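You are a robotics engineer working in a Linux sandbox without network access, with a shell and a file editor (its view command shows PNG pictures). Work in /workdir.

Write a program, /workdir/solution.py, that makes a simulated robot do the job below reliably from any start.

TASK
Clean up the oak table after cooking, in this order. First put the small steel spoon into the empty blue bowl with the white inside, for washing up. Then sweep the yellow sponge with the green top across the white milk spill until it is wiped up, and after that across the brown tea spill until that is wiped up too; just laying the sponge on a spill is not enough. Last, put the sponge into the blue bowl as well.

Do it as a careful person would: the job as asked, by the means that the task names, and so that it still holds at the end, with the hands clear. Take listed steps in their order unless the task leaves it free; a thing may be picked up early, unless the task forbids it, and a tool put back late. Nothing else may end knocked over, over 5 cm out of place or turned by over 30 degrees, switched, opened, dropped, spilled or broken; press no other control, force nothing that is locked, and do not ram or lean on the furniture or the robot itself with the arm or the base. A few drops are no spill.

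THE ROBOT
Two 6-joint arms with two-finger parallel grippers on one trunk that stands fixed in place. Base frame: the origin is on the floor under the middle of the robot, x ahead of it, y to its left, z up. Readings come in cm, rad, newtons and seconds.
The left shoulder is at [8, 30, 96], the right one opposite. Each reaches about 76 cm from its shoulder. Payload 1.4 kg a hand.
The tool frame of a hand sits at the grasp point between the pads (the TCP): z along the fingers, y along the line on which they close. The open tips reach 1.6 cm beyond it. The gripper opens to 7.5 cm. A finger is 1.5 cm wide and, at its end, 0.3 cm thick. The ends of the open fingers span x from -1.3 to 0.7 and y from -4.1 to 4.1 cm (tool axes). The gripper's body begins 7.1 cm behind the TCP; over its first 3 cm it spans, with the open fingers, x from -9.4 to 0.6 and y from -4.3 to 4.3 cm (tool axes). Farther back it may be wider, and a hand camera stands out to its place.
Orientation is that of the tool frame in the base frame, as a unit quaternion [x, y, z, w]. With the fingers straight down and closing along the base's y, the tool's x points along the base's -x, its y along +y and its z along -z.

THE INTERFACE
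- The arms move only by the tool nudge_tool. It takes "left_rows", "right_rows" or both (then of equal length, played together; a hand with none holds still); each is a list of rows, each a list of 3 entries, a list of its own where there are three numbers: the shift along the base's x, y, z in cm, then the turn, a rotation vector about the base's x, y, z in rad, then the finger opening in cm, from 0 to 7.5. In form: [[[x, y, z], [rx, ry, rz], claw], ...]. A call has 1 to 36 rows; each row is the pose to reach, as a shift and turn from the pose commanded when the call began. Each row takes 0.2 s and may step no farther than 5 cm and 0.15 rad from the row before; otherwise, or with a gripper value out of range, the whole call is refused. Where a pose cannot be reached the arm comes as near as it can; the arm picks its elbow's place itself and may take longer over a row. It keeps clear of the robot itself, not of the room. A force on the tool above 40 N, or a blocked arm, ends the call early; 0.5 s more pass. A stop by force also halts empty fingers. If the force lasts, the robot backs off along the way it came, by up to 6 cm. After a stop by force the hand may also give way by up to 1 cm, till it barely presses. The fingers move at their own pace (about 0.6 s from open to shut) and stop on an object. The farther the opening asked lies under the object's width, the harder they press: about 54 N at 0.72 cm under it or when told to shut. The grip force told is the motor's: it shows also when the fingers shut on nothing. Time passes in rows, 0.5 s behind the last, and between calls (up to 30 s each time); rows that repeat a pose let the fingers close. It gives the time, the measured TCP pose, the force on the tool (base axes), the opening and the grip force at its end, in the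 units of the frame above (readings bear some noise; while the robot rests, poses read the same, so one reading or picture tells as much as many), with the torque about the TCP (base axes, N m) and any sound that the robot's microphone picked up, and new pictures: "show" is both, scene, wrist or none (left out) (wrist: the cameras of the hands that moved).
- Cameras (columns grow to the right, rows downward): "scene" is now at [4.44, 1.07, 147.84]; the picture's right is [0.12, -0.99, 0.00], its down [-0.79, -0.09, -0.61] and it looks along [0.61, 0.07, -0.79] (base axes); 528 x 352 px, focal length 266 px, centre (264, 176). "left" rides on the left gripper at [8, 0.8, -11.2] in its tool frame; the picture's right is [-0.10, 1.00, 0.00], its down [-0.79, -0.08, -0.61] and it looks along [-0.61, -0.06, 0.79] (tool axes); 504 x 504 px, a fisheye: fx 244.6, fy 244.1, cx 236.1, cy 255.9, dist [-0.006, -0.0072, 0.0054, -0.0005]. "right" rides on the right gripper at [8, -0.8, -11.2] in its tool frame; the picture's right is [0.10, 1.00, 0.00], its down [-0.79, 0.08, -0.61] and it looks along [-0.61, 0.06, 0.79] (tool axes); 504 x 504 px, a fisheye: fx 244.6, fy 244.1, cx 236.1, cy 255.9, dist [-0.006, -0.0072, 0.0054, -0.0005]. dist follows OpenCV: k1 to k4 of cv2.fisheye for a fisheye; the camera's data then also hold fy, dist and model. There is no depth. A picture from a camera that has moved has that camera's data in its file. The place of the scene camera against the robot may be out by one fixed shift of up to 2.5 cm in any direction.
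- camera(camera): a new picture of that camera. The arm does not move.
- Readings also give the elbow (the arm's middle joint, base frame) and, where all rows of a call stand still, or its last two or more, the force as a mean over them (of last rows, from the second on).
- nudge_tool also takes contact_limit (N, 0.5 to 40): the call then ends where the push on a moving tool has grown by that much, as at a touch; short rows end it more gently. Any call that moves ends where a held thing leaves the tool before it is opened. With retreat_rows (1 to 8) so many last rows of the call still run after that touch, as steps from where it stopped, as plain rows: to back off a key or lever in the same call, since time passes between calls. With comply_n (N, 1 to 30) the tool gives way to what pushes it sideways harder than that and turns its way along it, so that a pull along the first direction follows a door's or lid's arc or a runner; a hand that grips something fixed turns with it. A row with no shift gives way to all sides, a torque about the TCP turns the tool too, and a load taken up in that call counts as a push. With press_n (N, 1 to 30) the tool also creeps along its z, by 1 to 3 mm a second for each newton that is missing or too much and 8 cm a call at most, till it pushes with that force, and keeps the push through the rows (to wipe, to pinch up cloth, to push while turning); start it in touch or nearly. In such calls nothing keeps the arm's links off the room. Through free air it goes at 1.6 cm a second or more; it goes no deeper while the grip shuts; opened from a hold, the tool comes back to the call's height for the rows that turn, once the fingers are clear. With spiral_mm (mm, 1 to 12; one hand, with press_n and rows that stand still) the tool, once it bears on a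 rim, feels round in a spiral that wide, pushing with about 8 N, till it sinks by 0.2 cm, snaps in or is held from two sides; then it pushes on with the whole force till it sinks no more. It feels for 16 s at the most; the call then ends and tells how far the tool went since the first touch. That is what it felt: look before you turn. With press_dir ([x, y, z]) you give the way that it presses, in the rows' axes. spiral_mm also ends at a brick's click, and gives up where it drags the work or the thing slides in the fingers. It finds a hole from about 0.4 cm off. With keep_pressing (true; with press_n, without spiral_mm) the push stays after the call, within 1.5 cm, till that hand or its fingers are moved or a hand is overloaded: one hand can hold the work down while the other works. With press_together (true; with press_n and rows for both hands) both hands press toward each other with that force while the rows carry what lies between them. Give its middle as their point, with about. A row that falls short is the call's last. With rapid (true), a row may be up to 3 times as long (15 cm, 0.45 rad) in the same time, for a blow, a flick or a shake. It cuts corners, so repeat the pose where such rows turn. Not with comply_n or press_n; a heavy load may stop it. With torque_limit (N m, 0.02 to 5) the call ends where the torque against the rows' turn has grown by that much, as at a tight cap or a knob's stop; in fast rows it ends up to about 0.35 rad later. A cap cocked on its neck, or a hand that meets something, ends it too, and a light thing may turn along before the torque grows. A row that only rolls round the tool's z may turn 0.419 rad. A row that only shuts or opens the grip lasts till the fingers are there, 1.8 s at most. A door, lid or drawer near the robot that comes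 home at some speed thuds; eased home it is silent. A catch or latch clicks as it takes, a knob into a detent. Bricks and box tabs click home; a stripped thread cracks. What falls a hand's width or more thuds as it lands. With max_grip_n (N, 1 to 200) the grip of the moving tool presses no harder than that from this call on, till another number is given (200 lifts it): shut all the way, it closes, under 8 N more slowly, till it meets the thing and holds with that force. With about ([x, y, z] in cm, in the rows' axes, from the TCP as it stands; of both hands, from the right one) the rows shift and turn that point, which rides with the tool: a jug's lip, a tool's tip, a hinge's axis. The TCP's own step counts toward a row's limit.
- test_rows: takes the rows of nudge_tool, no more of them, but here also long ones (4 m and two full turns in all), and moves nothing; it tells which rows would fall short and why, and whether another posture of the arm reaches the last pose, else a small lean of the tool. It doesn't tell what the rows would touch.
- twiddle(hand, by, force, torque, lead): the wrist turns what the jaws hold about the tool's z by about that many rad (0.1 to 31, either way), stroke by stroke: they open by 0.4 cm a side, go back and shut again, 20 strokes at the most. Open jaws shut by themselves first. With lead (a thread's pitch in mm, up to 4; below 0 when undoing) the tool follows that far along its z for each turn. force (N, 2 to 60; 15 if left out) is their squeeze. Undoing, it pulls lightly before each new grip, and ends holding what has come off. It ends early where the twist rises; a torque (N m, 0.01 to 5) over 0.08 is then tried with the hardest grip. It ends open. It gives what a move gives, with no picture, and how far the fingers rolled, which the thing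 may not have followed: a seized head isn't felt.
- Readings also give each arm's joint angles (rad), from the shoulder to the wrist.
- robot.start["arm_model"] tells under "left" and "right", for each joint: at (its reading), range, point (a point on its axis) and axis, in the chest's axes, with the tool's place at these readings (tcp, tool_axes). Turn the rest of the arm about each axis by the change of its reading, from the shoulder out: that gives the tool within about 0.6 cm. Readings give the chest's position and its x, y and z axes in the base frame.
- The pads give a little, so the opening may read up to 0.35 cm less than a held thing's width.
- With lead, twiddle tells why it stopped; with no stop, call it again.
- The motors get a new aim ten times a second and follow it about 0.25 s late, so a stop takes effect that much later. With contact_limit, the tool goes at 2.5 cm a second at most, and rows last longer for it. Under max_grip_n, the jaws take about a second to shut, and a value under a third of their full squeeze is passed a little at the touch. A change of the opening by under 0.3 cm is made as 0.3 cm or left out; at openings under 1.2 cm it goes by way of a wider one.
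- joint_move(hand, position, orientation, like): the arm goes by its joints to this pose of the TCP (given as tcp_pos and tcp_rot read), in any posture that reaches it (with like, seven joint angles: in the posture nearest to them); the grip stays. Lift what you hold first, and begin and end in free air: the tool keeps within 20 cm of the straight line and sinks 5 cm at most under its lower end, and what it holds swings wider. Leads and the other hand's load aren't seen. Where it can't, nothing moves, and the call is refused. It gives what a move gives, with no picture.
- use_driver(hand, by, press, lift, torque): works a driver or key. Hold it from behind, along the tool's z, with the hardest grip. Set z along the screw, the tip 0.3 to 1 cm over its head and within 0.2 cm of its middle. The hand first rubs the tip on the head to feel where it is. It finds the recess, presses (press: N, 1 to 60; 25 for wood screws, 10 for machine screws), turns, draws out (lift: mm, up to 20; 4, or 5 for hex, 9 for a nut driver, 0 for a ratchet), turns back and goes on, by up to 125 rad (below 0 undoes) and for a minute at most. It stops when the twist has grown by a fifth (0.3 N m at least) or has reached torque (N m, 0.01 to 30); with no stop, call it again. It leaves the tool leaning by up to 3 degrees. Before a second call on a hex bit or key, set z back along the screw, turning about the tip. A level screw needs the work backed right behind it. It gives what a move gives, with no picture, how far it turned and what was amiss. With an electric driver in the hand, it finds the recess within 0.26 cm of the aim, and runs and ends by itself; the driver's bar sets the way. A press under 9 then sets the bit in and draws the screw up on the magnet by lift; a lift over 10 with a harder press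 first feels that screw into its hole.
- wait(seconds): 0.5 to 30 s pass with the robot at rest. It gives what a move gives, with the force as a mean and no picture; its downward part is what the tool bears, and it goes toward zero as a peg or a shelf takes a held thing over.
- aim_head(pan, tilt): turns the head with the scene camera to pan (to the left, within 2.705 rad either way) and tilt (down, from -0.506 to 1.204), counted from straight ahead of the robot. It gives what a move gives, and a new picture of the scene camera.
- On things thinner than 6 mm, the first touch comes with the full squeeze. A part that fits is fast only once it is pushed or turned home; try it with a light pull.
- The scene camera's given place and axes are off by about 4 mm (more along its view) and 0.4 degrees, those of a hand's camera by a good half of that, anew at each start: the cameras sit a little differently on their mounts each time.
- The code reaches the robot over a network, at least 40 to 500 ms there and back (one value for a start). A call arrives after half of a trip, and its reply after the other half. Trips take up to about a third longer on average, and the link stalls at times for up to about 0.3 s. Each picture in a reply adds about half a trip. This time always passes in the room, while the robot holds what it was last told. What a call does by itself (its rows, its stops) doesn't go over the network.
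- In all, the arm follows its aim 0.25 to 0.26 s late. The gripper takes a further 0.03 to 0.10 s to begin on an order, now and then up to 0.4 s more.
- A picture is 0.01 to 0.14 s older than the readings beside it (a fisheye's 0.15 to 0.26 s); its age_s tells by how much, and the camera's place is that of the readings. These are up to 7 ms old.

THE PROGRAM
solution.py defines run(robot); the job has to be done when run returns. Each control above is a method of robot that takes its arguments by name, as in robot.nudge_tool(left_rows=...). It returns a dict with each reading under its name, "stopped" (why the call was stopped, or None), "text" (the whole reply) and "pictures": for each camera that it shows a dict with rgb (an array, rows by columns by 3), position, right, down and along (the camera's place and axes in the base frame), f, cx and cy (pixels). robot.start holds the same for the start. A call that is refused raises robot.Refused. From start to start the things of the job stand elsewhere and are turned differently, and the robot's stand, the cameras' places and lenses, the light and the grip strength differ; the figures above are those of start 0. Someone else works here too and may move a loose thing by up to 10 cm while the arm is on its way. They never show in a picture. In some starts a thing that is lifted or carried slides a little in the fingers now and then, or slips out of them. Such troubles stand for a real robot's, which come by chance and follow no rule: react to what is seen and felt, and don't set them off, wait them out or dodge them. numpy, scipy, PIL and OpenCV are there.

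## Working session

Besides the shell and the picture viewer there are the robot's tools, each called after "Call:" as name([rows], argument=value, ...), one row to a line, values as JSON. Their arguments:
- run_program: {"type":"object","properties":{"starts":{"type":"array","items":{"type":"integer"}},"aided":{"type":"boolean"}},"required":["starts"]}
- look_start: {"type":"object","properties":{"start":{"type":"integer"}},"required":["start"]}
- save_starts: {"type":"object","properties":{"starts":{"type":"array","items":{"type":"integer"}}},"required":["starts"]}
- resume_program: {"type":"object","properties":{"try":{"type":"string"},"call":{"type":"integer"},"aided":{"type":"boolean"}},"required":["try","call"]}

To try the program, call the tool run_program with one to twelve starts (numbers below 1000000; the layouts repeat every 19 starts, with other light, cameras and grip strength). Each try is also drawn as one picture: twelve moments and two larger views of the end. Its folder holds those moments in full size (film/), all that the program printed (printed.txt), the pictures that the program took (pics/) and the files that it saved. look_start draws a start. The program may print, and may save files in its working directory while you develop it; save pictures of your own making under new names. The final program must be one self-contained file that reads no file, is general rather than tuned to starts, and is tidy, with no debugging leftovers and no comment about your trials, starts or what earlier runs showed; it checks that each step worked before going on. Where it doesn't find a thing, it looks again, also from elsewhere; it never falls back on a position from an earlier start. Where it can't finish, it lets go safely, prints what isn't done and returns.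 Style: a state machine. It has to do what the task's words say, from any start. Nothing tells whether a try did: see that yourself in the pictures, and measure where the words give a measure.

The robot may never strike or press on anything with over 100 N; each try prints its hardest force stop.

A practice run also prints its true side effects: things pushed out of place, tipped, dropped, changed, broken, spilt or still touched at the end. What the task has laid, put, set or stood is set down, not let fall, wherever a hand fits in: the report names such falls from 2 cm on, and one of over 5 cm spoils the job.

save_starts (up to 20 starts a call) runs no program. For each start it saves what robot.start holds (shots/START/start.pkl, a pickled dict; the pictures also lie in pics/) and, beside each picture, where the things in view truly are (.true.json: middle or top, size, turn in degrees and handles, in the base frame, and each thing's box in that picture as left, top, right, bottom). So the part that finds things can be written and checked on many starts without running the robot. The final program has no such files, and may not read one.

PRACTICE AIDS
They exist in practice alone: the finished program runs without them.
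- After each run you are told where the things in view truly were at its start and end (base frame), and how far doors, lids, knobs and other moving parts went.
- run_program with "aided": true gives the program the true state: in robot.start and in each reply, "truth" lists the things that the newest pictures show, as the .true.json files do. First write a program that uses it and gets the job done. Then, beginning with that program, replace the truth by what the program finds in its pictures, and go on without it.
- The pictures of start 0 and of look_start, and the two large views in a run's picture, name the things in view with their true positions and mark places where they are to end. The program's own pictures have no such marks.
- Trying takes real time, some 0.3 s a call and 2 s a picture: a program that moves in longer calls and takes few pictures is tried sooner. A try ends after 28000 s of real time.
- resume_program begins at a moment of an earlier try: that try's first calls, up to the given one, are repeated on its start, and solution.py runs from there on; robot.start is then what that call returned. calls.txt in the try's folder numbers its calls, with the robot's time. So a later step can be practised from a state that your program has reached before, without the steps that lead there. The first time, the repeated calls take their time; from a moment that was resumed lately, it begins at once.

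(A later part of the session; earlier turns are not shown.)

```bash
cd /workdir/dev; cat p0_head.py p1_vision.py
```

```text
"""Clean up the table: spoon into the bowl, wipe up the milk, then the tea, sponge into the bowl.

A state machine. SURVEY looks at the table with both hands parked and picks the next open step;
the other states each do one move of that step, check it, and lead back to SURVEY.
Lengths are in cm and angles in rad, in the base frame. A hand pose is (x, y, z, heading, lean):
the fingers close level, across the heading, and lean from straight down toward the heading.
"""
from collections import Counter
from contextlib import suppress
from dataclasses import dataclass, replace
from enum import Enum, auto

import cv2
import numpy as np
from scipy.ndimage import gaussian_filter1d, map_coordinates
from scipy.optimize import least_squares
from scipy.spatial import ConvexHull, QhullError
from scipy.spatial.transform import Rotation

STEPS = {"spoon": "put the spoon into the bowl", "milk": "wipe up the milk",
         "tea": "wipe up the tea", "sponge": "put the sponge into the bowl"}
SPILLS = ("milk", "tea")
HEAD_POSES = ((0.0, 0.95), (0.0, 0.8), (0.35, 0.9), (-0.35, 0.9), (0.0, 1.15))

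TABLE = 85.0                            # nominal height of the top; touch and sight refine it
ZONE = ((20.0, 80.0), (-58.0, 50.0))    # x and y range that the hands can work in
BOWL_RADIUS, BOWL_HEIGHT = 7.4, 6.8
SPONGE_LENGTH, SPONGE_WIDTH, SPONGE_HEIGHT = 9.0, 6.0, 3.2
SPONGE_PAD = 0.7                        # thickness of the green top
SPOON_LENGTH = 14.0
HANDLE = 2.3                            # where the spoon is gripped, from its middle
OTHER_GRIPS = (0.3, -4.6, 4.6)          # and where else it can be: at the neck, the head and the end
OAK = (0.26, 0.33)                      # log of red over green, and of green over blue
OPEN = 7.5                              # widest opening of the fingers
TIPS = 1.6                              # height of the TCP when the finger tips touch the table
CRUISE, CARRY = 15.0, 2.5               # heights over the table: of an empty hand, of what is carried
MAX_LEAN = 0.79                         # beyond this the hand's camera comes too near the table
STROKE, LANES = 9, (-1.0, -3.4, 1.4)    # a wipe goes this far to each side of a spill, and so far ahead of it
CREEP = 2.2                             # how far the soft joints let a pressing hand slide ahead
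WIPE_FORCE = 3
HOPELESS = -0.2                         # the ease below which a pose is not tried
GENTLE_GRIP, SPONGE_GRIP, FULL_GRIP = 3, 8, 200
FINGER_BALLS = np.array([[-0.3, 0.1, 0.9, 0.7], [-1.2, 0.5, -2.5, 1.4], [-0.8, 1.3, -5.8, 1.4],
                         [-4.5, 1.3, -6.2, 1.4], [-8, 1.3, -7, 1.4]])
BODY_BALLS = np.array([[-1, 3, -8.5, 1.5], [-8, 3, -8.5, 1.5]])
CAMERA_BALLS = np.array([[4, 0, -11, 2], [8, 0, -11.2, 2.8]])
FINGER_EDGE = np.linspace([-0.9, 0, 1.1], [-2.7, 0, -1.2], 12)      # a pad's far edge, in the tool frame
MOUNT_ERRORS = np.linspace(-0.9, 0.9, 46)                           # how far sideways a hand's camera may be out
UP = np.array([0.0, 0.0, 1.0])
FAILED_FITS = (ValueError, IndexError, QhullError)      # what a fit raises when it has too little to go by


class Setback(Exception):
    """A move did not work out: make the hands safe and look again."""


class Stuck(Exception):
    """The job cannot be carried on."""


@dataclass
class Thing:
    """Where something lies: its middle on the table top, and the way its length (a spoon's handle) points."""
    at: np.ndarray
    yaw: float = 0.0
    on_side: bool = False
    in_bowl: bool = False


# ---------------------------------------------------------------- geometry

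def wrap(angle):
    return (angle + np.pi) % (2 * np.pi) - np.pi


def bearing(angle):
    """Level unit vectors at these angles from the base's x."""
    angle = np.asarray(angle, float)
    return np.stack([np.cos(angle), np.sin(angle), np.zeros_like(angle)], -1)


def azimuth(vector):
    return np.arctan2(vector[..., 1], vector[..., 0])


def apart(a, b):
    """Level distance."""
    return np.linalg.norm((a - b)[..., :2], axis=-1)


def on_table(x, y):
    return np.array([x, y, TABLE])


def ring(radius, count):
    return radius * bearing(np.arange(count) * 2 * np.pi / count)


def strip(first, last, count, *sides):
    """Points along a thing's length, in rows this far to its side."""
    return np.array([[x, y, 0] for y in sides for x in np.linspace(first, last, count)])


def laid_out(points, at, yaw):
    """Points of a thing's own frame, for the thing at these places and yaws: shape (..., points, 3)."""
    along, across = bearing(yaw)[..., None, :], bearing(yaw + np.pi / 2)[..., None, :]
    return at[..., None, :] + points[:, :1] * along + points[:, 1:2] * across + points[:, 2:] * UP


def rounded_box(length, width, heights, corner):
    """Points whose hull is an upright box with rounded corners."""
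    angles = (np.arange(4)[:, None] + np.linspace(0, 1, 5)).ravel() * np.pi / 2
    signs = np.repeat([[1, 1, 0], [-1, 1, 0], [-1, -1, 0], [1, -1, 0]], 5, axis=0)
    outline = signs * [length / 2 - corner, width / 2 - corner, 0] + corner * bearing(angles)
    return np.vstack([outline + height * UP for height in heights])


def spoon_shapes():
    """Points whose hulls are the spoon's head, heaped with salt, and its handle."""
    oval = ring(1.0, 24)
    oval = np.sign(oval) * np.abs(oval) ** 0.75 * [2.25, 1.67, 0]
    layers = (0.37, 0.2), (1.0, 0.9), (0.3, 1.65)
    head = np.vstack([oval * share + [-4.75, 0, height] for share, height in layers])
    side = np.array([[-2.7, 0.32, 1.27], [2.4, 0.69, 0.8], [6.3, 0.79, 0.23], [7, 0.45, 0.23]])
    return head, np.vstack([side, side * [1, -1, 1]])


# ---------------------------------------------------------------- pictures

class View:
    """One picture with its camera. A hand camera's view also has the hand's place, axes and opening."""

    def __init__(self, picture, tcp=None, tool=None, opening=OPEN):
        self.rgb = picture["rgb"].astype(np.float32)
        self.position = np.array(picture["position"], float)
        self.axes = np.array([picture["right"], picture["down"], picture["along"]], float)
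        self.focal = np.array([picture["f"], picture.get("fy", picture["f"])])
        self.centre = np.array([picture["cx"], picture["cy"]]) - 0.5
        self.tcp, self.tool, self.opening = tcp, tool, opening
        self.angles = np.linspace(0, 1.35, 400)
        if picture.get("model") == "fisheye":
            self.radii = self.angles * np.polyval([*picture["dist"][::-1], 1], self.angles ** 2)
        else:
            self.radii = np.tan(self.angles)
        rows, columns = np.indices(self.rgb.shape[:2])
        self.rays = self.rays_at(np.stack([columns, rows], -1))
        self.clear = np.ones(rows.shape, bool) if tcp is None else self.past_the_hand()
        self.balance()

    def balance(self):
        """Take out the colour cast, with the table's oak as the known colour."""
        colours, spots = Colours(self.rgb), self.hit(self.rays, TABLE)
        oak = self.clear & (colours.bright > 4) & (apart(spots, on_table(55, 0)) < 25)
        oak &= (np.abs(colours.red - OAK[0]) < 0.2) & (np.abs(colours.yellow - OAK[1]) < 0.2)
        if oak.sum() > 2000:
            cast = np.median(colours.red[oak]) - OAK[0], 0, OAK[1] - np.median(colours.yellow[oak])
            self.rgb *= np.exp(-np.array(cast, np.float32))

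    def project(self, points):
        local = (points - self.position) @ self.axes.T
        off_axis = np.linalg.norm(local[..., :2], axis=-1) + 1e-9
        radius = np.interp(np.arctan2(off_axis, local[..., 2]), self.angles, self.radii)
        return self.centre + self.focal * local[..., :2] * (radius / off_axis)[..., None]

    def rays_at(self, pixels):
        offset = (pixels - self.centre) / self.focal
        radius = np.linalg.norm(offset, axis=-1, keepdims=True) + 1e-9
        angle = np.interp(radius, self.radii, self.angles)
        return np.concatenate([offset / radius * np.sin(angle), np.cos(angle)], -1) @ self.axes

    def hit(self, rays, height):
        """Where rays meet the level plane at this height."""
        return self.position + rays * (height - self.position[2]) / np.minimum(rays[..., 2:], -0.02)

    def past_the_hand(self):
        """The pixels inside the lens's circle that look down, past the fingers and the gripper."""
        rays, eye = self.rays @ self.tool, (self.position - self.tcp) @ self.tool
        level = eye + rays * (1.8 - eye[2]) / np.maximum(rays[..., 2:], 0.02)
        beyond, aside = 1 - level[..., 0], np.abs(level[..., 1]) - self.opening / 2
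        fingers = (beyond > 0) & (aside > -0.55) & (aside < 1 + beyond * (0.6 + 0.065 * self.opening))
        return ~fingers & (beyond < 10) & (self.rays @ self.axes[2] > np.cos(1.02)) & (self.rays[..., 2] < -0.25)

    def finger_edges(self):
        """How well the fingers' inner edges fit the picture, for each of the camera's mount errors."""
        sides = np.array([[-1], [1]])
        edges = FINGER_EDGE + np.multiply.outer(sides * self.opening / 2 - MOUNT_ERRORS, [0, 1, 0])[..., None, :]
        columns, rows = np.moveaxis(self.project(self.tcp + edges @ self.tool.T), -1, 0)
        shades = map_coordinates(self.rgb.mean(-1), [rows, columns], order=1)
        return gaussian_filter1d((sides * np.gradient(shades, axis=1).mean(-1)).sum(0), 2)


class Colours:
    """Colour maps that shade changes little: log ratios of the channels."""

    def __init__(self, rgb):
        logs = np.log(np.maximum(rgb, 0) + 5)
        self.red = logs[..., 0] - logs[..., 1]
        self.yellow = logs[..., 1] - logs[..., 2]
        self.white = logs.min(-1)
        self.bright = logs.max(-1)
        self.tint = np.abs(self.red - 0.05) + np.abs(self.yellow - 0.1)


class TopView(Colours):
    """A picture redrawn from straight above, true to scale at one height."""

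    def __init__(self, view, height, zone=ZONE, step=0.25):
        self.corner, self.step = np.array([zone[0][0], zone[1][0]]), step
        x, y = np.meshgrid(np.arange(*zone[0], step), np.arange(*zone[1], step), indexing="ij")
        self.points = np.stack([x, y, np.full_like(x, TABLE)], -1)
        u, v = np.moveaxis(view.project(self.points + (height - TABLE) * UP).astype(np.float32), -1, 0)
        self.seen = cv2.remap(view.clear.astype(np.uint8), u, v, cv2.INTER_NEAREST) > 0
        rgb = cv2.remap(cv2.GaussianBlur(view.rgb, (0, 0), 0.7), u, v, cv2.INTER_LINEAR)
        rgb[~self.seen] = np.median(rgb[self.seen], axis=0) if self.seen.any() else 0
        super().__init__(rgb)

    def sample(self, values, points, order=0):
        """The map's values at these points; beyond its border, masks are false and the rest goes on unchanged."""
        cells = np.moveaxis((points[..., :2] - self.corner) / self.step, -1, 0)
        return map_coordinates(values, cells, order=order, mode="constant" if values.dtype == bool else "nearest")

    def smooth(self, values, sigma):
        return cv2.GaussianBlur(values.astype(np.float32), (0, 0), sigma / self.step)

    def wood(self):
        """Cells with the colour of the table top."""
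        warm = self.seen & (self.tint > 0.3) & (self.red > 0.15)
        like = self.seen & (self.tint > 0.17)
        for values, spread in ((self.red, 0.22), (self.yellow, 0.3), (self.bright, 0.7)):
            like &= np.abs(values - np.median(values[warm] if warm.any() else values)) < spread
        return like

    def streaks(self):
        """Maps to find grey streaks in: the tint, where there is wood, and where it is dark."""
        return (self.smooth(np.minimum(self.tint, 0.6), 0.15), self.smooth(self.wood(), 0.3) > 0.4,
                self.smooth(self.white, 0.3) < np.median(self.white) - 0.5)


def around(at, half):
    return (at[0] - half, at[0] + half), (at[1] - half, at[1] + half)


@dataclass
class Fit:
    """A thing fitted to a picture, with the hand's true tilt and rise against its readings."""
    thing: Thing
    tilt: float = 0.0
    rise: float = 0.0
    misfit: float = 0.0
    cost: float = 0.0


def fit_outlines(view, outlines, guess):
    """Fit a thing to outlines: pairs of (rays through the outline, points of each convex part within it)."""
    pivot = view.position if view.tcp is None else view.tcp
    loose = np.array([30, 30, 3] + ([0.005, 0.005, 1.0] if view.tcp is None else [0.06, 0.06, 0.6]))
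    start = np.array([guess.at[0], guess.at[1], guess.yaw, 0, 0, 0])
    ahead = outlines[0][0].mean(0)
    frame = Rotation.align_vectors([UP], [ahead])[0]

    def flat(rays):
        rays = frame.apply(rays)
        return view.focal[0] * rays[:, :2] / np.maximum(rays[:, 2:], 1e-3)

    def gaps(p):
        turn = Rotation.from_rotvec([p[3], p[4], 0])
        eye = pivot + turn.apply(view.position - pivot) + p[5] * UP

        def outside(pixels, part):
            rays = turn.inv().apply(laid_out(part, on_table(p[0], p[1]), p[2]) - eye)
            sides = ConvexHull(flat(rays), qhull_options="QJ").equations
            return (pixels @ sides[:, :2].T + sides[:, 2]).max(1)

        return np.concatenate([np.min([outside(pixels, part) for part in parts], 0) for pixels, parts in seen])

    def residuals(p, scale):
        gap = gaps(p)
        robust = np.sign(gap) * scale * np.sqrt(np.log1p((gap / scale) ** 2))
        return np.concatenate([robust * np.sqrt(20 / len(gap)), (p - start) / loose])

    seen = [(flat(rays), parts) for rays, parts in outlines]
    best = start
    for scale in (20.0, 2.0):
        best = least_squares(residuals, best, args=(scale,), x_scale=[1, 1, 0.1, 0.05, 0.05, 0.5],
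                             method="lm", max_nfev=300).x
    return Fit(replace(guess, at=on_table(best[0], best[1]), yaw=best[2]), np.hypot(*best[3:5]), best[5],
               np.percentile(np.abs(gaps(best)), 70), (residuals(best, 2.0) ** 2).sum())


def outline_rays(view, mask, window):
    """Rays through the border of a mask's large parts, except where they run out of the window."""
    fine = cv2.resize(mask.astype(np.float32), None, fx=3, fy=3, interpolation=cv2.INTER_LINEAR)
    contours, _ = cv2.findContours((fine > 0.5).astype(np.uint8), cv2.RETR_EXTERNAL, cv2.CHAIN_APPROX_NONE)
    if not contours:
        return np.zeros((0, 3))
    longest = max(len(contour) for contour in contours)
    pixels = (np.vstack([contour for contour in contours if len(contour) > 0.25 * longest])[:, 0] - 1) / 3
    free = cv2.erode(window.astype(np.uint8), np.ones((5, 5), np.uint8), borderValue=0)
    columns, rows = np.clip(pixels, 0, None).astype(int).T
    pixels = pixels[free[rows, columns] > 0]
    return view.rays_at(pixels[::max(1, len(pixels) // 120)])


def find_sponge(view, bowl=None):
    """The yellow and green blob of a sponge's size, fitted lying flat or on its side."""
    rgb = cv2.GaussianBlur(view.rgb, (0, 0), 0.7)
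    colours = Colours(rgb)
    spots = view.hit(view.rays, TABLE + SPONGE_HEIGHT)
    area = ((spots - view.position) ** 2).sum(-1) / view.focal.prod()
    inside = view.clear & (colours.bright > 2.9)
    for axis, (low, high) in enumerate(ZONE):
< truncated lines 312-316 >
... labels = cv2.connectedComponents(both)
    deep_green = green & (colours.red < -0.06) & (colours.yellow - colours.red > 0.25)
    sizes, greens = (np.bincount(labels.ravel(), (area * mask).ravel(), count) for mask in (both, deep_green))
    greens[(sizes < 10) | (sizes > 130)] = 0
    if greens.max() < 0.6:
        return None
    whole = labels == greens.argmax()
    green &= whole
    if bowl is not None and apart(view.hit(view.rays[whole].mean(0), TABLE + BOWL_HEIGHT), bowl.at) < 5.5:
        return Fit(Thing(bowl.at, in_bowl=True))

    def guess(mask):
        (x, y), (a, b), angle = cv2.minAreaRect(spots[mask][:, :2].astype(np.float32))
        return Thing(on_table(x, y), np.radians(angle) + (np.pi / 2 if b > a else 0))

    outline = outline_rays(view, whole, view.clear)
    if len(outline) < 20:
        return None
    box = rounded_box(SPONGE_LENGTH, SPONGE_WIDTH, (0, SPONGE_HEIGHT), 0.6)
    flat = (outline, [box])
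    fits = []
    green_faces_us = green.sum() > 0.3 * whole.sum()
    upended = green_faces_us and view.tcp is None and view.rays[green, 2].mean() < view.rays[whole, 2].mean() - 0.001
    if green_faces_us and not upended:
        pad = rounded_box(SPONGE_LENGTH, SPONGE_WIDTH, (SPONGE_HEIGHT - SPONGE_PAD, SPONGE_HEIGHT), 0.6)
        fits.append(fit_outlines(view, [flat, (outline_rays(view, green, view.clear), [pad])], guess(green)))
    if not fits or fits[0].misfit > 2.0:
        upright = (outline, [box[:, [0, 2, 1]] + [0, -SPONGE_HEIGHT / 2, SPONGE_WIDTH / 2]])
        for turn in np.arange(4) * np.pi / 4:
            first = replace(guess(whole), yaw=guess(whole).yaw + turn)
            fits.append(fit_outlines(view, [upright], replace(first, on_side=True)))
            fits += [] if upended else [fit_outlines(view, [flat], first)]
    best = min(fits, key=lambda fit: fit.misfit)
    return best if best.misfit < 4.0 else None


def find_bowl(view, zone=ZONE, least=0.4):
    """The white disc of the rim's size with some blue at its border."""
    spokes = ring(1.0, 48)

    def best_disc(height):
        top = TopView(view, TABLE + height, zone)
        white = top.smooth(top.white - 2 * np.minimum(top.tint, 0.4), 0.25)
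        centres = top.points[::2, ::2].reshape(-1, 1, 3)
        inner, rim, outer = (top.sample(white, centres + (BOWL_RADIUS + d) * spokes) for d in (-0.9, -0.2, 0.9))
        scores = np.clip(np.maximum(inner, rim) - outer, 0, 0.6).mean(1) / 0.6
        scores -= top.smooth(top.wood() & (top.tint > 0.25), 2.5)[::2, ::2].ravel()
        return scores.max(), centres[scores.argmax(), 0], height, top

    doubts = (0,) if view.tcp is None else np.linspace(-3.6, 3.6, 7)
    score, centre, height, top = max((best_disc(BOWL_HEIGHT + doubt) for doubt in doubts), key=lambda disc: disc[0])
    if score < least:
        return None
    border = centre + np.vstack([ring(radius, 90) for radius in np.arange(6.5, 11, 0.25)])
    if view.tcp is None and (top.sample(top.red + top.yellow, border) < 0.12).sum() < 5:
        return None
    radii = np.arange(-1.4, 1.4, 0.05) + BOWL_RADIUS
    points = centre + height * UP + radii[:, None, None] * spokes
    pixels = view.project(points)[..., ::-1]
    whiteness = Colours(cv2.GaussianBlur(view.rgb, (0, 0), 0.8))
    profile = map_coordinates(np.exp(whiteness.white), np.moveaxis(pixels, -1, 0), order=1, mode="nearest")
    steps = profile[:-4] - profile[4:]
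    edge = points[steps.argmax(0) + 2, np.arange(len(spokes))]
    beyond = profile[np.minimum(steps.argmax(0) + 8, len(radii) - 1), np.arange(len(spokes))]
    rays = (edge - view.position)[profile.max(0) > 1.4 * beyond]
    if len(rays) < 16:
        return None
    rays /= np.linalg.norm(rays, axis=1, keepdims=True)
    DBG('bowl score', score, height)
    fit = fit_outlines(view, [(rays, [ring(BOWL_RADIUS, 72) + BOWL_HEIGHT * UP])], Thing(centre))
    return fit if fit.misfit < 5 else None


def off_bowl(eye, rays, bowl):
    """How far rays from the eye pass outside the bowl, taken as half a ball; below 0 they meet it."""
    rays, middle = rays / np.linalg.norm(rays, axis=-1, keepdims=True), bowl.at + BOWL_HEIGHT * UP
    to_rim = (middle[2] - eye[2]) / np.minimum(rays[..., 2], -0.02)
    nearest = eye + rays * np.maximum(rays @ (middle - eye), to_rim)[..., None]
    return np.linalg.norm(nearest - middle, axis=-1) - BOWL_RADIUS


def bowl_mismatch(view, bowl):
    """How much wood a very near view has where the bowl should be, and blue or white just beyond; 1 is all of it."""
    colours, outside = Colours(cv2.GaussianBlur(view.rgb, (0, 0), 1.0)), off_bowl(view.position, view.rays, bowl)
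    inside, beyond = outside < -1.2, view.clear & (outside > 1.5) & (outside < 5)
    warmth = colours.red + colours.yellow
    warmth -= np.percentile(warmth[beyond], 60)
    wood = (warmth > -0.2) & (np.abs(colours.yellow - colours.red - 0.07) < 0.2) & (colours.bright > 3.3)
    white = (warmth < -0.3) & (colours.bright > np.percentile(colours.bright[inside], 80) - 0.3)
    blue = warmth < -1.1
    DBG('bowl check', (wood & inside).sum() / inside.sum(), ((blue | white) & beyond).sum() / inside.sum())
    return (wood & inside | (blue | white) & beyond).sum() / inside.sum()


def best_streak(top, tint, rate):
    """The place and yaw that rate best among the greyer cells, with that rating."""
    def best_of(centres, yaws, order):
        scores = np.array([rate(centres, yaw, order) for yaw in yaws])
        turn, place = np.unravel_index(scores.argmax(), scores.shape)
        return Thing(centres[place], yaws[turn]), scores[turn, place]

    greyer = top.smooth(tint, 1.2) - tint > 0.04
    centres = top.points[::2, ::2][greyer[::2, ::2]]
    if not len(centres):
        return None, 0.0
    rough, _ = best_of(centres, np.radians(np.arange(0, 360, 5)), 0)
    nudges = strip(-1.2, 1.2, 25, *np.linspace(-0.5, 0.5, 11))
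    return best_of(laid_out(nudges, rough.at, rough.yaw), rough.yaw + np.radians(np.arange(-5, 6)), 1)


def find_spoon(view, zone=ZONE, bowl=None, least=0.51, in_shade=False):
    """The grey streak with a wide head that has wood on both sides; in the bowl's shade, both may be dark."""
    top = TopView(view, TABLE + 0.7, zone, 0.2)
    tint, wood, unlike = top.streaks()
    if bowl is not None:
        shaded = in_shade & (apart(top.points, bowl.at) < BOWL_RADIUS + 6)
        unlike = unlike & ~shaded | (off_bowl(view.position, top.points - view.position, bowl) < 0.5)
        wood |= shaded
    tint[unlike] = 0.6
    stations = np.linspace(0.5 - SPOON_LENGTH / 2, SPOON_LENGTH / 2 - 0.5, 14)
    head = (stations > -6.2) & (stations < -3)
    body, flank = np.where(head, 0.9, 0.1), np.where(stations < -2, 2.7, 1.5)
    probes = np.stack([np.stack([stations, side, 0 * side], -1)
                       for side in (-flank, -body, 0 * body, body, flank)]).reshape(-1, 3)

    def rate(centres, yaw, order):
        points = laid_out(probes, centres, yaw).reshape(len(centres), 5, -1, 3)
        values = top.sample(tint, points, order)
        contrast = np.minimum(values[:, 0], values[:, 4]) - values[:, 1:4].mean(1)
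        free = top.sample(wood, points[:, ::4]).mean(2).min(1)
        return np.tanh(contrast / 0.25).mean(1) * np.minimum(free / 0.6, 1) ** 2

    spoon, score = best_streak(top, tint, rate)
    DBG('spoon score', score)
    if score < least:
        return None
    if view.tcp is None:
        return Fit(spoon)
    return outline_spoon(view, spoon, bowl) or (Fit(spoon) if score > 0.7 else None)


def find_handle(view, zone, bowl=None, least=0.65, expected=None):
    """The spoon by its smooth handle, since spilt salt may surround its head. Where it is expected, less will do."""
    top = TopView(view, TABLE + 0.5, zone, 0.2)
    (tint, wood, dark), shade = top.streaks(), top.smooth(top.white, 0.15)
    if bowl is not None:
        tint[off_bowl(view.position, top.points - view.position, bowl) < 0.5] = 0.6
    lit = np.where(dark, 0.6, tint)
    left, handle, right = (strip(0.5, 6.5, 13, side) for side in (-1.5, 0, 1.5))
    beyond, head, halo = strip(7.8, 8.4, 2, 0), strip(-6, -3.5, 3, -0.9, 0, 0.9), ring(5.0, 12) - [4.75, 0, 0]

    def rate(centres, yaw, order):
        def at(values, points):
            return top.sample(values, laid_out(points, centres, yaw), order)

        body, flanks = at(lit, handle), np.array([at(lit, left), at(lit, right)])
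        contrasts = (flanks.min(0) - body, np.median(flanks.max(0), 1, keepdims=True) - at(tint, head),
                     at(lit, beyond) - body[:, -2:])
        score = [0.3, 0.3, 0.1] @ np.array([np.tanh(contrast / 0.25).mean(1) for contrast in contrasts])
        score += 0.15 * (np.minimum(at(wood, left).mean(1), at(wood, right).mean(1)) + at(wood, halo).mean(1))
        score -= np.abs(np.diff(at(shade, handle))).mean(1) + 0.5 * body.mean(1)
        if expected is not None:
            for off in (wrap(yaw - expected.yaw) / 0.7, apart(centres, expected.at) / 8):
                score += 0.15 * np.maximum(1 - off ** 2, 0)
        return score

    spoon, score = best_streak(top, tint, rate)
    DBG('handle score', score)
    return Fit(spoon) if score > least else None


def outline_spoon(view, line, bowl):
    """Fit the spoon to the grey along this line of a close view; ever purer grey, where the wood has a sheen."""
    spots = view.hit(view.rays, TABLE + 0.7) - line.at
    along, across = (np.abs(spots @ bearing(line.yaw + turn)) for turn in (0, np.pi / 2))
    near = view.clear & (along < 16) & (across < 2.6)
    if bowl is not None:
        near &= off_bowl(view.position, view.rays, bowl) > 0.3
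    tint = Colours(cv2.GaussianBlur(view.rgb, (0, 0), 0.8)).tint
    tint /= np.percentile(tint[near], 75)
    wood = cv2.erode((near & (tint > 0.7)).astype(np.uint8), np.ones((3, 3), np.uint8)) > 0
    if wood.sum() < 100:
        return None
    brinks = ConvexHull(spots[wood][:, :2], qhull_options="QJ").equations
    near[near] = (spots[near][:, :2] @ brinks[:, :2].T + brinks[:, 2]).max(1) < 0
    guesses = [Thing(line.at + shift * bearing(line.yaw), line.yaw + turn)
               for turn in (0, np.pi) for shift in (0, -3, 3)]
    fits = []
    for limit in (0.55, 0.42, 0.3):
        grey = cv2.morphologyEx((near & (tint < limit)).astype(np.uint8), cv2.MORPH_CLOSE, np.ones((5, 5), np.uint8))
        count, labels = cv2.connectedComponents(grey)
        on_axis = np.bincount(labels[(labels > 0) & (along < 6) & (across < 0.5)], minlength=count)
        outline = outline_rays(view, on_axis[labels] > 15, near)
        if len(outline) >= 20:
            fits += [fit_outlines(view, [(outline, spoon_shapes())], guess) for guess in guesses]
        if any(fit.misfit < 1.3 for fit in fits):
            break
    return min((fit for fit in fits if fit.misfit < 5), key=lambda fit: fit.cost, default=None)


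def bowl_shades(view, bowl):
    """The pattern of light and dark inside the bowl's rim."""
    top = TopView(view, TABLE + BOWL_HEIGHT, around(bowl.at, 10))
    inside = np.vstack([ring(radius, int(10 * radius)) for radius in np.arange(0.5, BOWL_RADIUS - 1, 0.5)])
    shades = top.sample(top.smooth(top.white, 0.2), bowl.at + inside, order=1)
    return shades - np.median(shades)


def find_front_edge(top):
    """The table's near edge, x = a + b y: the longest line with the bright top beyond it."""
    y = np.arange(-40.0, 40.0)
    lines = np.stack(np.meshgrid(np.arange(ZONE[0][0] + 1, 55, 0.25), np.arange(-0.3, 0.3, 0.01)), -1).reshape(-1, 2)
    points = np.stack(np.broadcast_arrays(lines[:, :1] + lines[:, 1:] * y, y), -1)
    step = top.sample(top.bright, points + [0.6, 0]) - top.sample(top.bright, points - [0.6, 0])
    return lines[np.clip(step, 0, 0.7).mean(1).argmax()]


@dataclass
class Spill:
    """A puddle: the middle of what is left of it, the table cells that it covered, and its contrast at first."""
    name: str
    at: np.ndarray
    cells: np.ndarray
    depth: float = 1.0
    left: tuple = ()            # what remained after each wipe

    @property
    def gone(self):
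        """Whether nothing is left, or only a faint mark that another wipe did not change."""
        before, now = (1.0, 1.0, *self.left)[-2:]
        return now < 0.3 or before - 0.1 < now < 0.55

    def contrast(self, top):
        """How much each of its cells differs from the wood around, toward the liquid's colour."""
        tone = top.smooth(-top.red if self.name == "milk" else top.yellow, 0.3)
        return top.sample(tone, self.cells) - np.median(top.sample(tone, self.cells.mean(0) + ring(5.0, 36)))

    def check(self, top):
        """Note how strongly its worst patch still shows after a wipe, and where."""
        shares = self.contrast(top) / self.depth
        self.left += (shares.max(),)
        self.at = self.cells[shares >= min(shares.max(), 0.3)].mean(0)


def find_spill(top, name, taken):
    """The patch with the tone of milk or tea that has plain wood all around it, away from taken places."""
    border, disc = ring(4.8, 24), np.vstack([ring(0.7, 4), ring(1.4, 8), ring(2.0, 12)])

    def against_wood(centres, offsets):
        return [top.sample(tone, centres + offsets) - np.median(top.sample(tone, centres + border), -1, keepdims=True)
                for tone in (top.red, top.yellow, top.bright)]

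    def likeness(centres, offsets):
        """How much points look like the liquid, and how much like a glint that hides its colour."""
        redder, yellower, brighter = against_wood(centres, offsets)
        if name == "milk":
            return np.clip(np.minimum(-(redder + yellower) / 0.2 - 1, brighter / 0.1 + 1.5), 0, 1), 0 * brighter
        misses = (redder - 0.07) / 0.055, (yellower - 0.19) / 0.095, (brighter + 0.24) / 0.12
        brown = np.clip((top.sample(top.red, centres + offsets) - OAK[0]) / 0.08, 0, 1)
        glint = np.clip(np.minimum(brighter, -redder - yellower) / 0.15, 0, 1)
        return brown * np.exp(-sum(miss ** 2 for miss in misses)), glint

    centres = top.points[::2, ::2].reshape(-1, 1, 3)
    usable = top.sample(top.wood(), centres + border).mean(1) > 0.6
    for place, radius in taken:
        usable &= apart(centres[:, 0], place) > radius
    centres = centres[usable]
    if not len(centres):
        return None
    redder, yellower, brighter = against_wood(centres, border)
    plain = (np.abs(redder) + np.abs(yellower) < 0.15) & (np.abs(brighter) < 0.2)
    liquid, glint = likeness(centres, disc)
    scores = liquid.mean(1) / np.maximum(1 - glint.mean(1), 0.5) * plain.mean(1) ** 2
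    centre = centres[scores.argmax(), 0]
    DBG(name + ' score', scores.max(), np.where(apart(centres[:, 0], centre) > 5, scores, 0).max())
    if scores.max() < (0.6 if name == "milk" else 0.26):
        return None
    offsets = top.points[apart(top.points, centre) < 4.2] - centre
    cells = centre + offsets[np.maximum(*likeness(centre, offsets)) > 0.3]
    spill = Spill(name, cells.mean(0), cells)
    return replace(spill, depth=np.percentile(spill.contrast(top), 90))
```

```bash
cd /workdir/dev; cat p2_arm.py
```

```text
# ---------------------------------------------------------------- arms

def hand_poses(at, heading, lean):
    at, heading, lean = np.broadcast_arrays(at, np.asarray(heading)[..., None], np.asarray(lean)[..., None])
    return np.concatenate([at, heading[..., :1], lean[..., :1]], -1)


def raised(poses, height):
    return poses + np.multiply.outer(height, [0, 0, 1, 0, 0])


def tool_axes(poses):
    """The tool's axes, as columns."""
    ahead, across = bearing(poses[..., 3]), bearing(poses[..., 3] + np.pi / 2)
    cos, sin = np.cos(poses[..., 4:]), np.sin(poses[..., 4:])
    return np.stack([-cos * ahead - sin * UP, across, sin * ahead - cos * UP], -1)


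def hand_balls(opening):
    """Balls (x, y, z, radius) in the tool frame that stand for the fingers, the gripper and its camera."""
    half = np.vstack([FINGER_BALLS + [0, opening / 2, 0, 0], BODY_BALLS])
    return np.vstack([half, half * [1, -1, 1, 1], CAMERA_BALLS])


def gaps_to(obstacle, poses, balls):
    """How far each ball is beside and above an obstacle: an upright cylinder (middle, radius, height)."""
    middle, radius, height = obstacle
    centres = poses[..., None, :3] + balls[:, :3] @ np.swapaxes(tool_axes(poses), -1, -2)
    return apart(centres, middle) - radius - balls[:, 3], centres[..., 2] - TABLE - height - balls[:, 3]


def room(poses, obstacles, balls):
    """The narrowest gap between the balls and the obstacles, at each pose."""
    gaps = [np.maximum(*gaps_to(obstacle, poses, balls)).min(-1) for obstacle in obstacles]
    return np.min([np.full(poses.shape[:-1], np.inf), *gaps], axis=0)


def roominess(poses, obstacles, balls):
    """The room, on the scale of ease: 1 for ample."""
    return np.interp(room(poses, obstacles, balls), [-10, 0, 1.2, 2.8], [-4, HOPELESS, 0.1, 1])


class Link:
    """The robot, with its latest readings."""

    def __init__(self, robot):
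        self.robot, self.readings = robot, dict(robot.start)

    def call(self, control, **arguments):
        try:
            reply = getattr(self.robot, control)(**arguments)
        except self.robot.Refused as refusal:
            raise Setback(f"{control} was refused: {refusal}") from refusal
        self.readings.update(reply)
        return reply


class Arm:
    """One arm: what it can reach, and its moves. All moves aim from the measured pose, since the joints are soft."""

    UPPER, FORE, WRIST, TCP = 26.4, 25.2, 7.37, np.array([4.3, 0, 16.7])

    def __init__(self, link, side):
        self.link, self.side = link, side
        sign = 1 if side == "left" else -1
        self.base = np.array([6.0, 30.0 * sign, 96.0])
        self.rest = np.array([28.0, 45.0 * sign, TABLE + 18, 0.5 * sign, 0.3])
        self.posture = self.reading("joint angles").tolist()
        self.opening = OPEN
        self.hold = None
        self.climb = 0.0            # the sum of all rises that were asked for
        self.sag = 0.0              # how much lower the hand is than it reads, by sight and touch
        self.edge_votes = -10 * MOUNT_ERRORS ** 2

    def reading(self, name):
        return np.array(self.link.readings[f"{self.side}_{name}"], float)

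    @property
    def axes(self):
        return Rotation.from_quat(self.reading("tcp_rot")).as_matrix()

    @property
    def pose(self):
        heading = azimuth(self.axes[:, 1]) - np.pi / 2
        fingers = self.axes[:, 2]
        lean = np.arctan2(fingers @ bearing(heading), -fingers[2])
        return hand_poses(self.reading("tcp_pos") - self.sag * UP, heading, lean)

    def slack(self, poses):
        """How far poses are from the arm's limits: below 0 out of reach, from 1 on comfortable."""
        axes = tool_axes(poses)
        wrist = poses[..., :3] + self.sag * UP - axes @ self.TCP - self.base
        out = bearing(azimuth(wrist))
        drop = np.arctan2(axes[..., 2, 2], (axes[..., 2] * out).sum(-1))
        far, high = apart(wrist, 0) - 2 - self.WRIST * np.cos(drop), wrist[..., 2] - self.WRIST * np.sin(drop)
        span = np.hypot(far, high)
        bend = np.arccos(np.clip((span ** 2 - self.UPPER ** 2 - self.FORE ** 2) / (2 * self.UPPER * self.FORE), -1, 1))
        fore = np.arctan2(high, far) - np.arctan2(self.UPPER * np.sin(bend), self.FORE + self.UPPER * np.cos(bend))
        hinge = np.cos(drop)[..., None] * UP - np.sin(drop)[..., None] * out
        roll = np.arctan2((hinge * axes[..., 1]).sum(-1), -(hinge * axes[..., 0]).sum(-1))
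        return np.min([(self.UPPER + self.FORE - 1.4 - span) / 3.5, (span - 15) / 4,
                       (1.5 - np.abs(fore - drop - 0.24)) / 0.3, (2.0 - np.abs(roll)) / 0.3], axis=0)

    def ease(self, poses, obstacles, balls):
        """The slack, or the room to the obstacles where that is tighter; 1 at most."""
        return np.minimum(self.slack(poses), roominess(poses, obstacles, balls))

    def within_reach(self, poses):
        """The poses, drawn toward the shoulder as far as is needed."""
        inward = hand_poses(bearing(azimuth(self.base - poses[..., :3])), 0.0, 0.0)
        drawn = poses + np.multiply.outer(np.arange(0, 20, 0.25), inward)
        first = (self.slack(drawn) >= 0).argmax(0)
        return poses + 0.25 * first[..., None] * inward

    def unwound(self, poses):
        """The poses with their headings counted from the arm's own line, so that no turn goes round the back."""
        out = azimuth(poses[..., :3] - self.base)
        return hand_poses(poses[..., :3], out + wrap(poses[..., 3] - out), poses[..., 4])

    def route(self, goal, obstacles, height):
        """Poses up, round the shoulder at this height or as much higher as the obstacles ask, and down."""
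        def polar(pose):
            offset = pose[:3] - self.base
            return np.array([apart(offset, 0), azimuth(offset), wrap(pose[3] - azimuth(offset)), pose[4]])

        start = self.pose
        radius, angle, turn, lean = np.linspace(polar(start), polar(goal), 80).T
        level = self.base * [1, 1, 0] + radius[:, None] * bearing(angle) + height * UP
        path = hand_poses(level, angle + turn, lean)
        balls = hand_balls(self.opening) if self.hold is None else self.hold.balls()
        for _ in range(2):
            path = self.within_reach(path)
            lift = np.zeros(len(path))
            for obstacle in obstacles:
                beside, above = gaps_to(obstacle, path, balls)
                lift = np.maximum(lift, np.where(beside < 4, 3.0 - above, 0).max(-1))
            path = raised(path, (lift - 1.5 * apart(path[:, None], path)).max(1))
        path[:, 2] = np.maximum(path[:, 2], np.maximum(start[2] - apart(path, start), goal[2] - apart(path, goal)))
        path = self.unwound(np.vstack([start, path, goal]))
        return self.within_reach(np.vstack([np.linspace(*path[:2], 10), path[2:-2], np.linspace(*path[-2:], 10)]))

    def top_pace(self, poses):
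        """The longest row that is safe here: with the arm stretched, the joints' friction reads as a great force."""
        return 0.6 + 3 * np.maximum(self.slack(poses), 0)

    def play(self, rows, **options):
        """Run rows, and make sure that nothing stopped them and that what was held still is."""
        reply = self.link.call("nudge_tool", **{f"{self.side}_rows": rows}, **options)
        self.climb += rows[-1][0][2]
        if hold := self.hold:
            hold.last_pose = self.pose
            if not hold.is_firm():
                self.hold = None
                raise Setback(f"the {hold.name} slipped out of the {self.side} hand")
        if reply["stopped"]:
            raise Setback(f"the {self.side} hand was stopped: {reply['stopped']}")

    def follow(self, path, step, rest=1):
        """Go along poses at this many cm a row."""
        path = self.unwound(np.vstack([self.pose, path]))
        steps, pace = np.diff(path, axis=0), np.minimum(step, self.top_pace(path[1:]))
        rows = np.maximum(np.linalg.norm(steps[:, :3], axis=1) / pace, np.linalg.norm(steps[:, 3:], axis=1) / 0.1)
        rows = np.concatenate([[0], np.cumsum(rows + 1e-6)])
        marks = np.r_[np.linspace(0, rows[-1], int(rows[-1]) + 2)[1:], [rows[-1]] * rest]
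        poses = np.stack([np.interp(marks, rows, column) for column in path.T], -1)
        for part in np.array_split(poses, 1 + len(poses) // 34):
            shifts = part[:, :3] - self.pose[:3]
            turns = Rotation.from_matrix(tool_axes(part) @ self.axes.T).as_rotvec()
            lead = [[(shifts[0] / 2).tolist(), (turns[0] / 2).tolist(), self.opening]]
            lead *= bool(np.linalg.norm(shifts[0]) > 4.5 or np.linalg.norm(turns[0]) > 0.14)
            self.play(lead + [[shift.tolist(), turn.tolist(), self.opening] for shift, turn in zip(shifts, turns)])

    def travel(self, goal, obstacles=(), height=TABLE + CRUISE):
        """Go to a pose: low and slowly with a load, above all that stands on the table without."""
        if self.hold is None:
            self.follow(self.route(goal, obstacles, height), 3.5)
        else:
            self.follow(self.route(goal, obstacles, TABLE + self.hold.height + CARRY), 2.5)
        self.settle(goal, 1.2)

    def park(self):
        """Go to the resting place; by the joints if, high over the table, the way ends at one of their limits."""
        def away():
            return np.linalg.norm(self.pose[:3] - self.rest[:3]) > 4

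        try:
            if away():
                self.travel(self.rest)
        except Setback:
            if self.link.readings["stopped"] or self.pose[2] < TABLE + CRUISE - 3:
                raise
        if away() and self.pose[2] > TABLE + CRUISE - 3:
            self.link.call("joint_move", hand=self.side, position=self.rest[:3].tolist(), like=self.posture,
                           orientation=Rotation.from_matrix(tool_axes(self.rest)).as_quat().tolist())
        self.sag = 0.0

    def settle(self, goal, tolerance, weights=(1, 1, 1), tries=3):
        """Aim again until the error, weighted along the heading, across it and upward, is small."""
        goal = self.within_reach(goal)
        for _ in range(tries):
            error = Rotation.from_rotvec(-goal[3] * UP).apply(self.pose[:3] - goal[:3])
            if np.linalg.norm(error * weights) < tolerance:
                return
            self.follow(goal, 2.0)

    def descend(self, goal, tolerance):
        """Go down in short steps, keeping to the line above the goal; tells whether the way was free."""
        height, lag = self.pose[2] - goal[2], self.pose[2] - self.climb
        for above in np.linspace(height, 0, 2 + int(max(height, 0) / 2))[1:]:
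            self.follow(self.within_reach(raised(goal, above)), 1.0, rest=0)
            self.settle(raised(goal, above), tolerance, (0.4, 1, 0), tries=2)
            if self.pose[2] - self.climb > lag + 2.5:
                return False
        return True

    def lift(self, height):
        """Rise, straight up where the arm reaches; the command's first centimetre only unloads the joints."""
        goal = self.pose[2] + height
        for extra in (0.7, 0.2, 0.2, 0.2):
            left = goal - self.pose[2]
            if left < min(0.8, height / 3):
                return
            top = self.within_reach(raised(self.pose, left + extra))
            shift = top[:3] - self.pose[:3]
            rows = min(36, 2 + int(np.linalg.norm(shift) / min(1.8, self.top_pace(top))))
            self.play([[part.tolist(), [0, 0, 0], self.opening] for part in np.linspace(0, shift, rows + 1)[1:]])

    def step_aside(self, obstacles):
        """Draw what is held along the table and out from under a rim, so that it can rise."""
        shifts = np.vstack([np.zeros(3), *(ring(far, 12) for far in np.arange(1.0, 6.0))])
        poses = self.pose + hand_poses(shifts, 0.0, 0.0)
        gaps = np.minimum(room(poses, obstacles, self.hold.balls()), 2.0)
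        best = (gaps - 0.2 * apart(shifts, 0) + np.minimum(self.slack(poses), 0)).argmax()
        if best > 0:
            self.follow(self.within_reach(raised(poses[best], 0.5)), 1.0)

    def stay(self, rows):
        return [[[0, 0, 0], [0, 0, 0], self.opening]] * rows

    def touch_down(self, force):
        self.play(self.stay(8), press_n=force, press_dir=[0, 0, -1])

    def learn_sag(self, more):
        self.sag = float(np.clip(self.sag + more, -1.2, 2.8))

    def set_fingers(self, opening, force=FULL_GRIP):
        self.opening = opening
        rows = self.stay(5 if force == FULL_GRIP else 12)
        self.link.call("nudge_tool", **{f"{self.side}_rows": rows}, max_grip_n=force)

    def keep_off_brink(self, outward):
        """Roll and shift the hand a little, so that the finger on this side cannot hook under the table's edge."""
        ahead, across = bearing(self.pose[3]), bearing(self.pose[3] + np.pi / 2)
        side = np.clip(1.5 * outward @ across, -1, 1)
        self.play([[(-0.7 * side * share * across).tolist(), (0.15 * side * share * ahead).tolist(), self.opening]
                   for share in (0.5, 1, 1)])

    def look(self):
        """A view from the hand, with the camera's place set right by where it sees the fingers."""
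        picture = self.link.call("camera", camera=self.side)["pictures"][self.side]
        picture = {**picture, "position": np.array(picture["position"]) - self.sag * UP}
        view = View(picture, self.pose[:3], self.axes, float(self.reading("opening")))
        if self.hold is None:
            self.edge_votes += view.finger_edges()
        view.position += MOUNT_ERRORS[self.edge_votes.argmax()] * self.axes[:, 1]
        return view


@dataclass
class Hold:
    """A way to hold the spoon or the sponge: from above and behind, across its width."""
    name: str
    arm: Arm
    turn: float         # from the thing's yaw to the hand's heading
    lean: float
    on_side: bool = False
    along: float = 0.0  # how far from its middle, toward its yaw, it is gripped
    skew: float = 0.0   # how far the closing fingers turn it
    last_pose = None    # of the hand, when that last touched it

    @property
    def ahead(self):
        """How far the thing's middle lies ahead of the TCP."""
        return -self.along * np.cos(self.turn) + (3.2 * self.lean ** 2 if self.name == "sponge" else 0)

    @property
    def height(self):
        """How far its underside lies below the TCP."""
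        return TIPS if self.name == "spoon" else TIPS + 0.6

    @property
    def width(self):
        """The opening while it is held."""
        if self.name == "spoon":
            return 3.2 if self.along < 0 else 1.2
        return 2.4 if self.on_side else 4.5

    @property
    def spread(self):
        """The opening that takes it in and lets it go."""
        return self.width + 3.3 if self.name == "spoon" else OPEN

    @property
    def strain(self):
        """How much less sure it is than a straight hold at the usual place."""
        return self.skew ** 2 + 0.3 * (self.along not in (0.0, HANDLE)) + 3 * max(0.0, self.lean - MAX_LEAN)

    def reverse(self):
        """Keep the hand's heading for a thing that turns out to lie the other way round."""
        self.turn = (self.turn + np.pi) % (2 * np.pi)

    def whereabouts(self):
        """About where the hand has left it."""
        yaw = self.last_pose[3] - self.turn
        return Thing(on_table(*self.last_pose[:2]) - self.along * bearing(yaw), yaw)

    def is_firm(self):
        least = 0.05 if self.name == "spoon" else 0.25 * self.width
        return self.arm.reading("opening") > least and self.arm.reading("finger_force") > 1.5

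    def poses(self, at, yaw, dip=0.0):
        """Hand poses that have the middle of its underside at these places, its yaw end dipped by this angle."""
        heading, dip = np.asarray(yaw + self.turn), dip * np.cos(self.turn)
        forward, up = bearing(heading), UP
        forward, up = np.cos(dip) * forward - np.sin(dip) * up, np.sin(dip) * forward + np.cos(dip) * up
        return hand_poses(at - self.ahead * forward + self.height * up, heading, self.lean - dip)

    def grasp(self, at, yaw):
        """Hand poses that take hold of it where it lies."""
        return self.poses(at, yaw) + [0, 0, 0, self.skew, 0]

    def balls(self):
        """The hand's balls, with those of the held thing."""
        half = SPOON_LENGTH / 2 - 1 if self.name == "spoon" else SPONGE_LENGTH / 2 - 1
        sides = (0.0,) if self.name == "spoon" else (-2.0, 2.0)
        points = np.array([[x, y, 1.0] for x in np.linspace(-half, half, 5) for y in sides])
        pose = self.poses(np.zeros(3), 0.0)
        load = (points - pose[:3]) @ tool_axes(pose)
        return np.vstack([hand_balls(self.width + 1), np.c_[load, np.full(len(load), 1.2)]])


@dataclass
class Rake(Hold):
    """A way to pull the spoon's handle aside with the tips of the shut fingers."""
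    pull: float = 0.0   # from its yaw to the way it is pulled
    spread = strain = 0.0

    def reverse(self):
        super().reverse()
        self.pull = -self.pull

    def grasp(self, at, yaw):
        """Hand poses that have the tips beside the handle."""
        heading, tips = yaw + self.turn, at + self.along * bearing(yaw) - 2.0 * bearing(yaw + self.pull)
        return hand_poses(tips + TIPS * (UP - np.sin(self.lean) * bearing(heading)), heading, self.lean)
```

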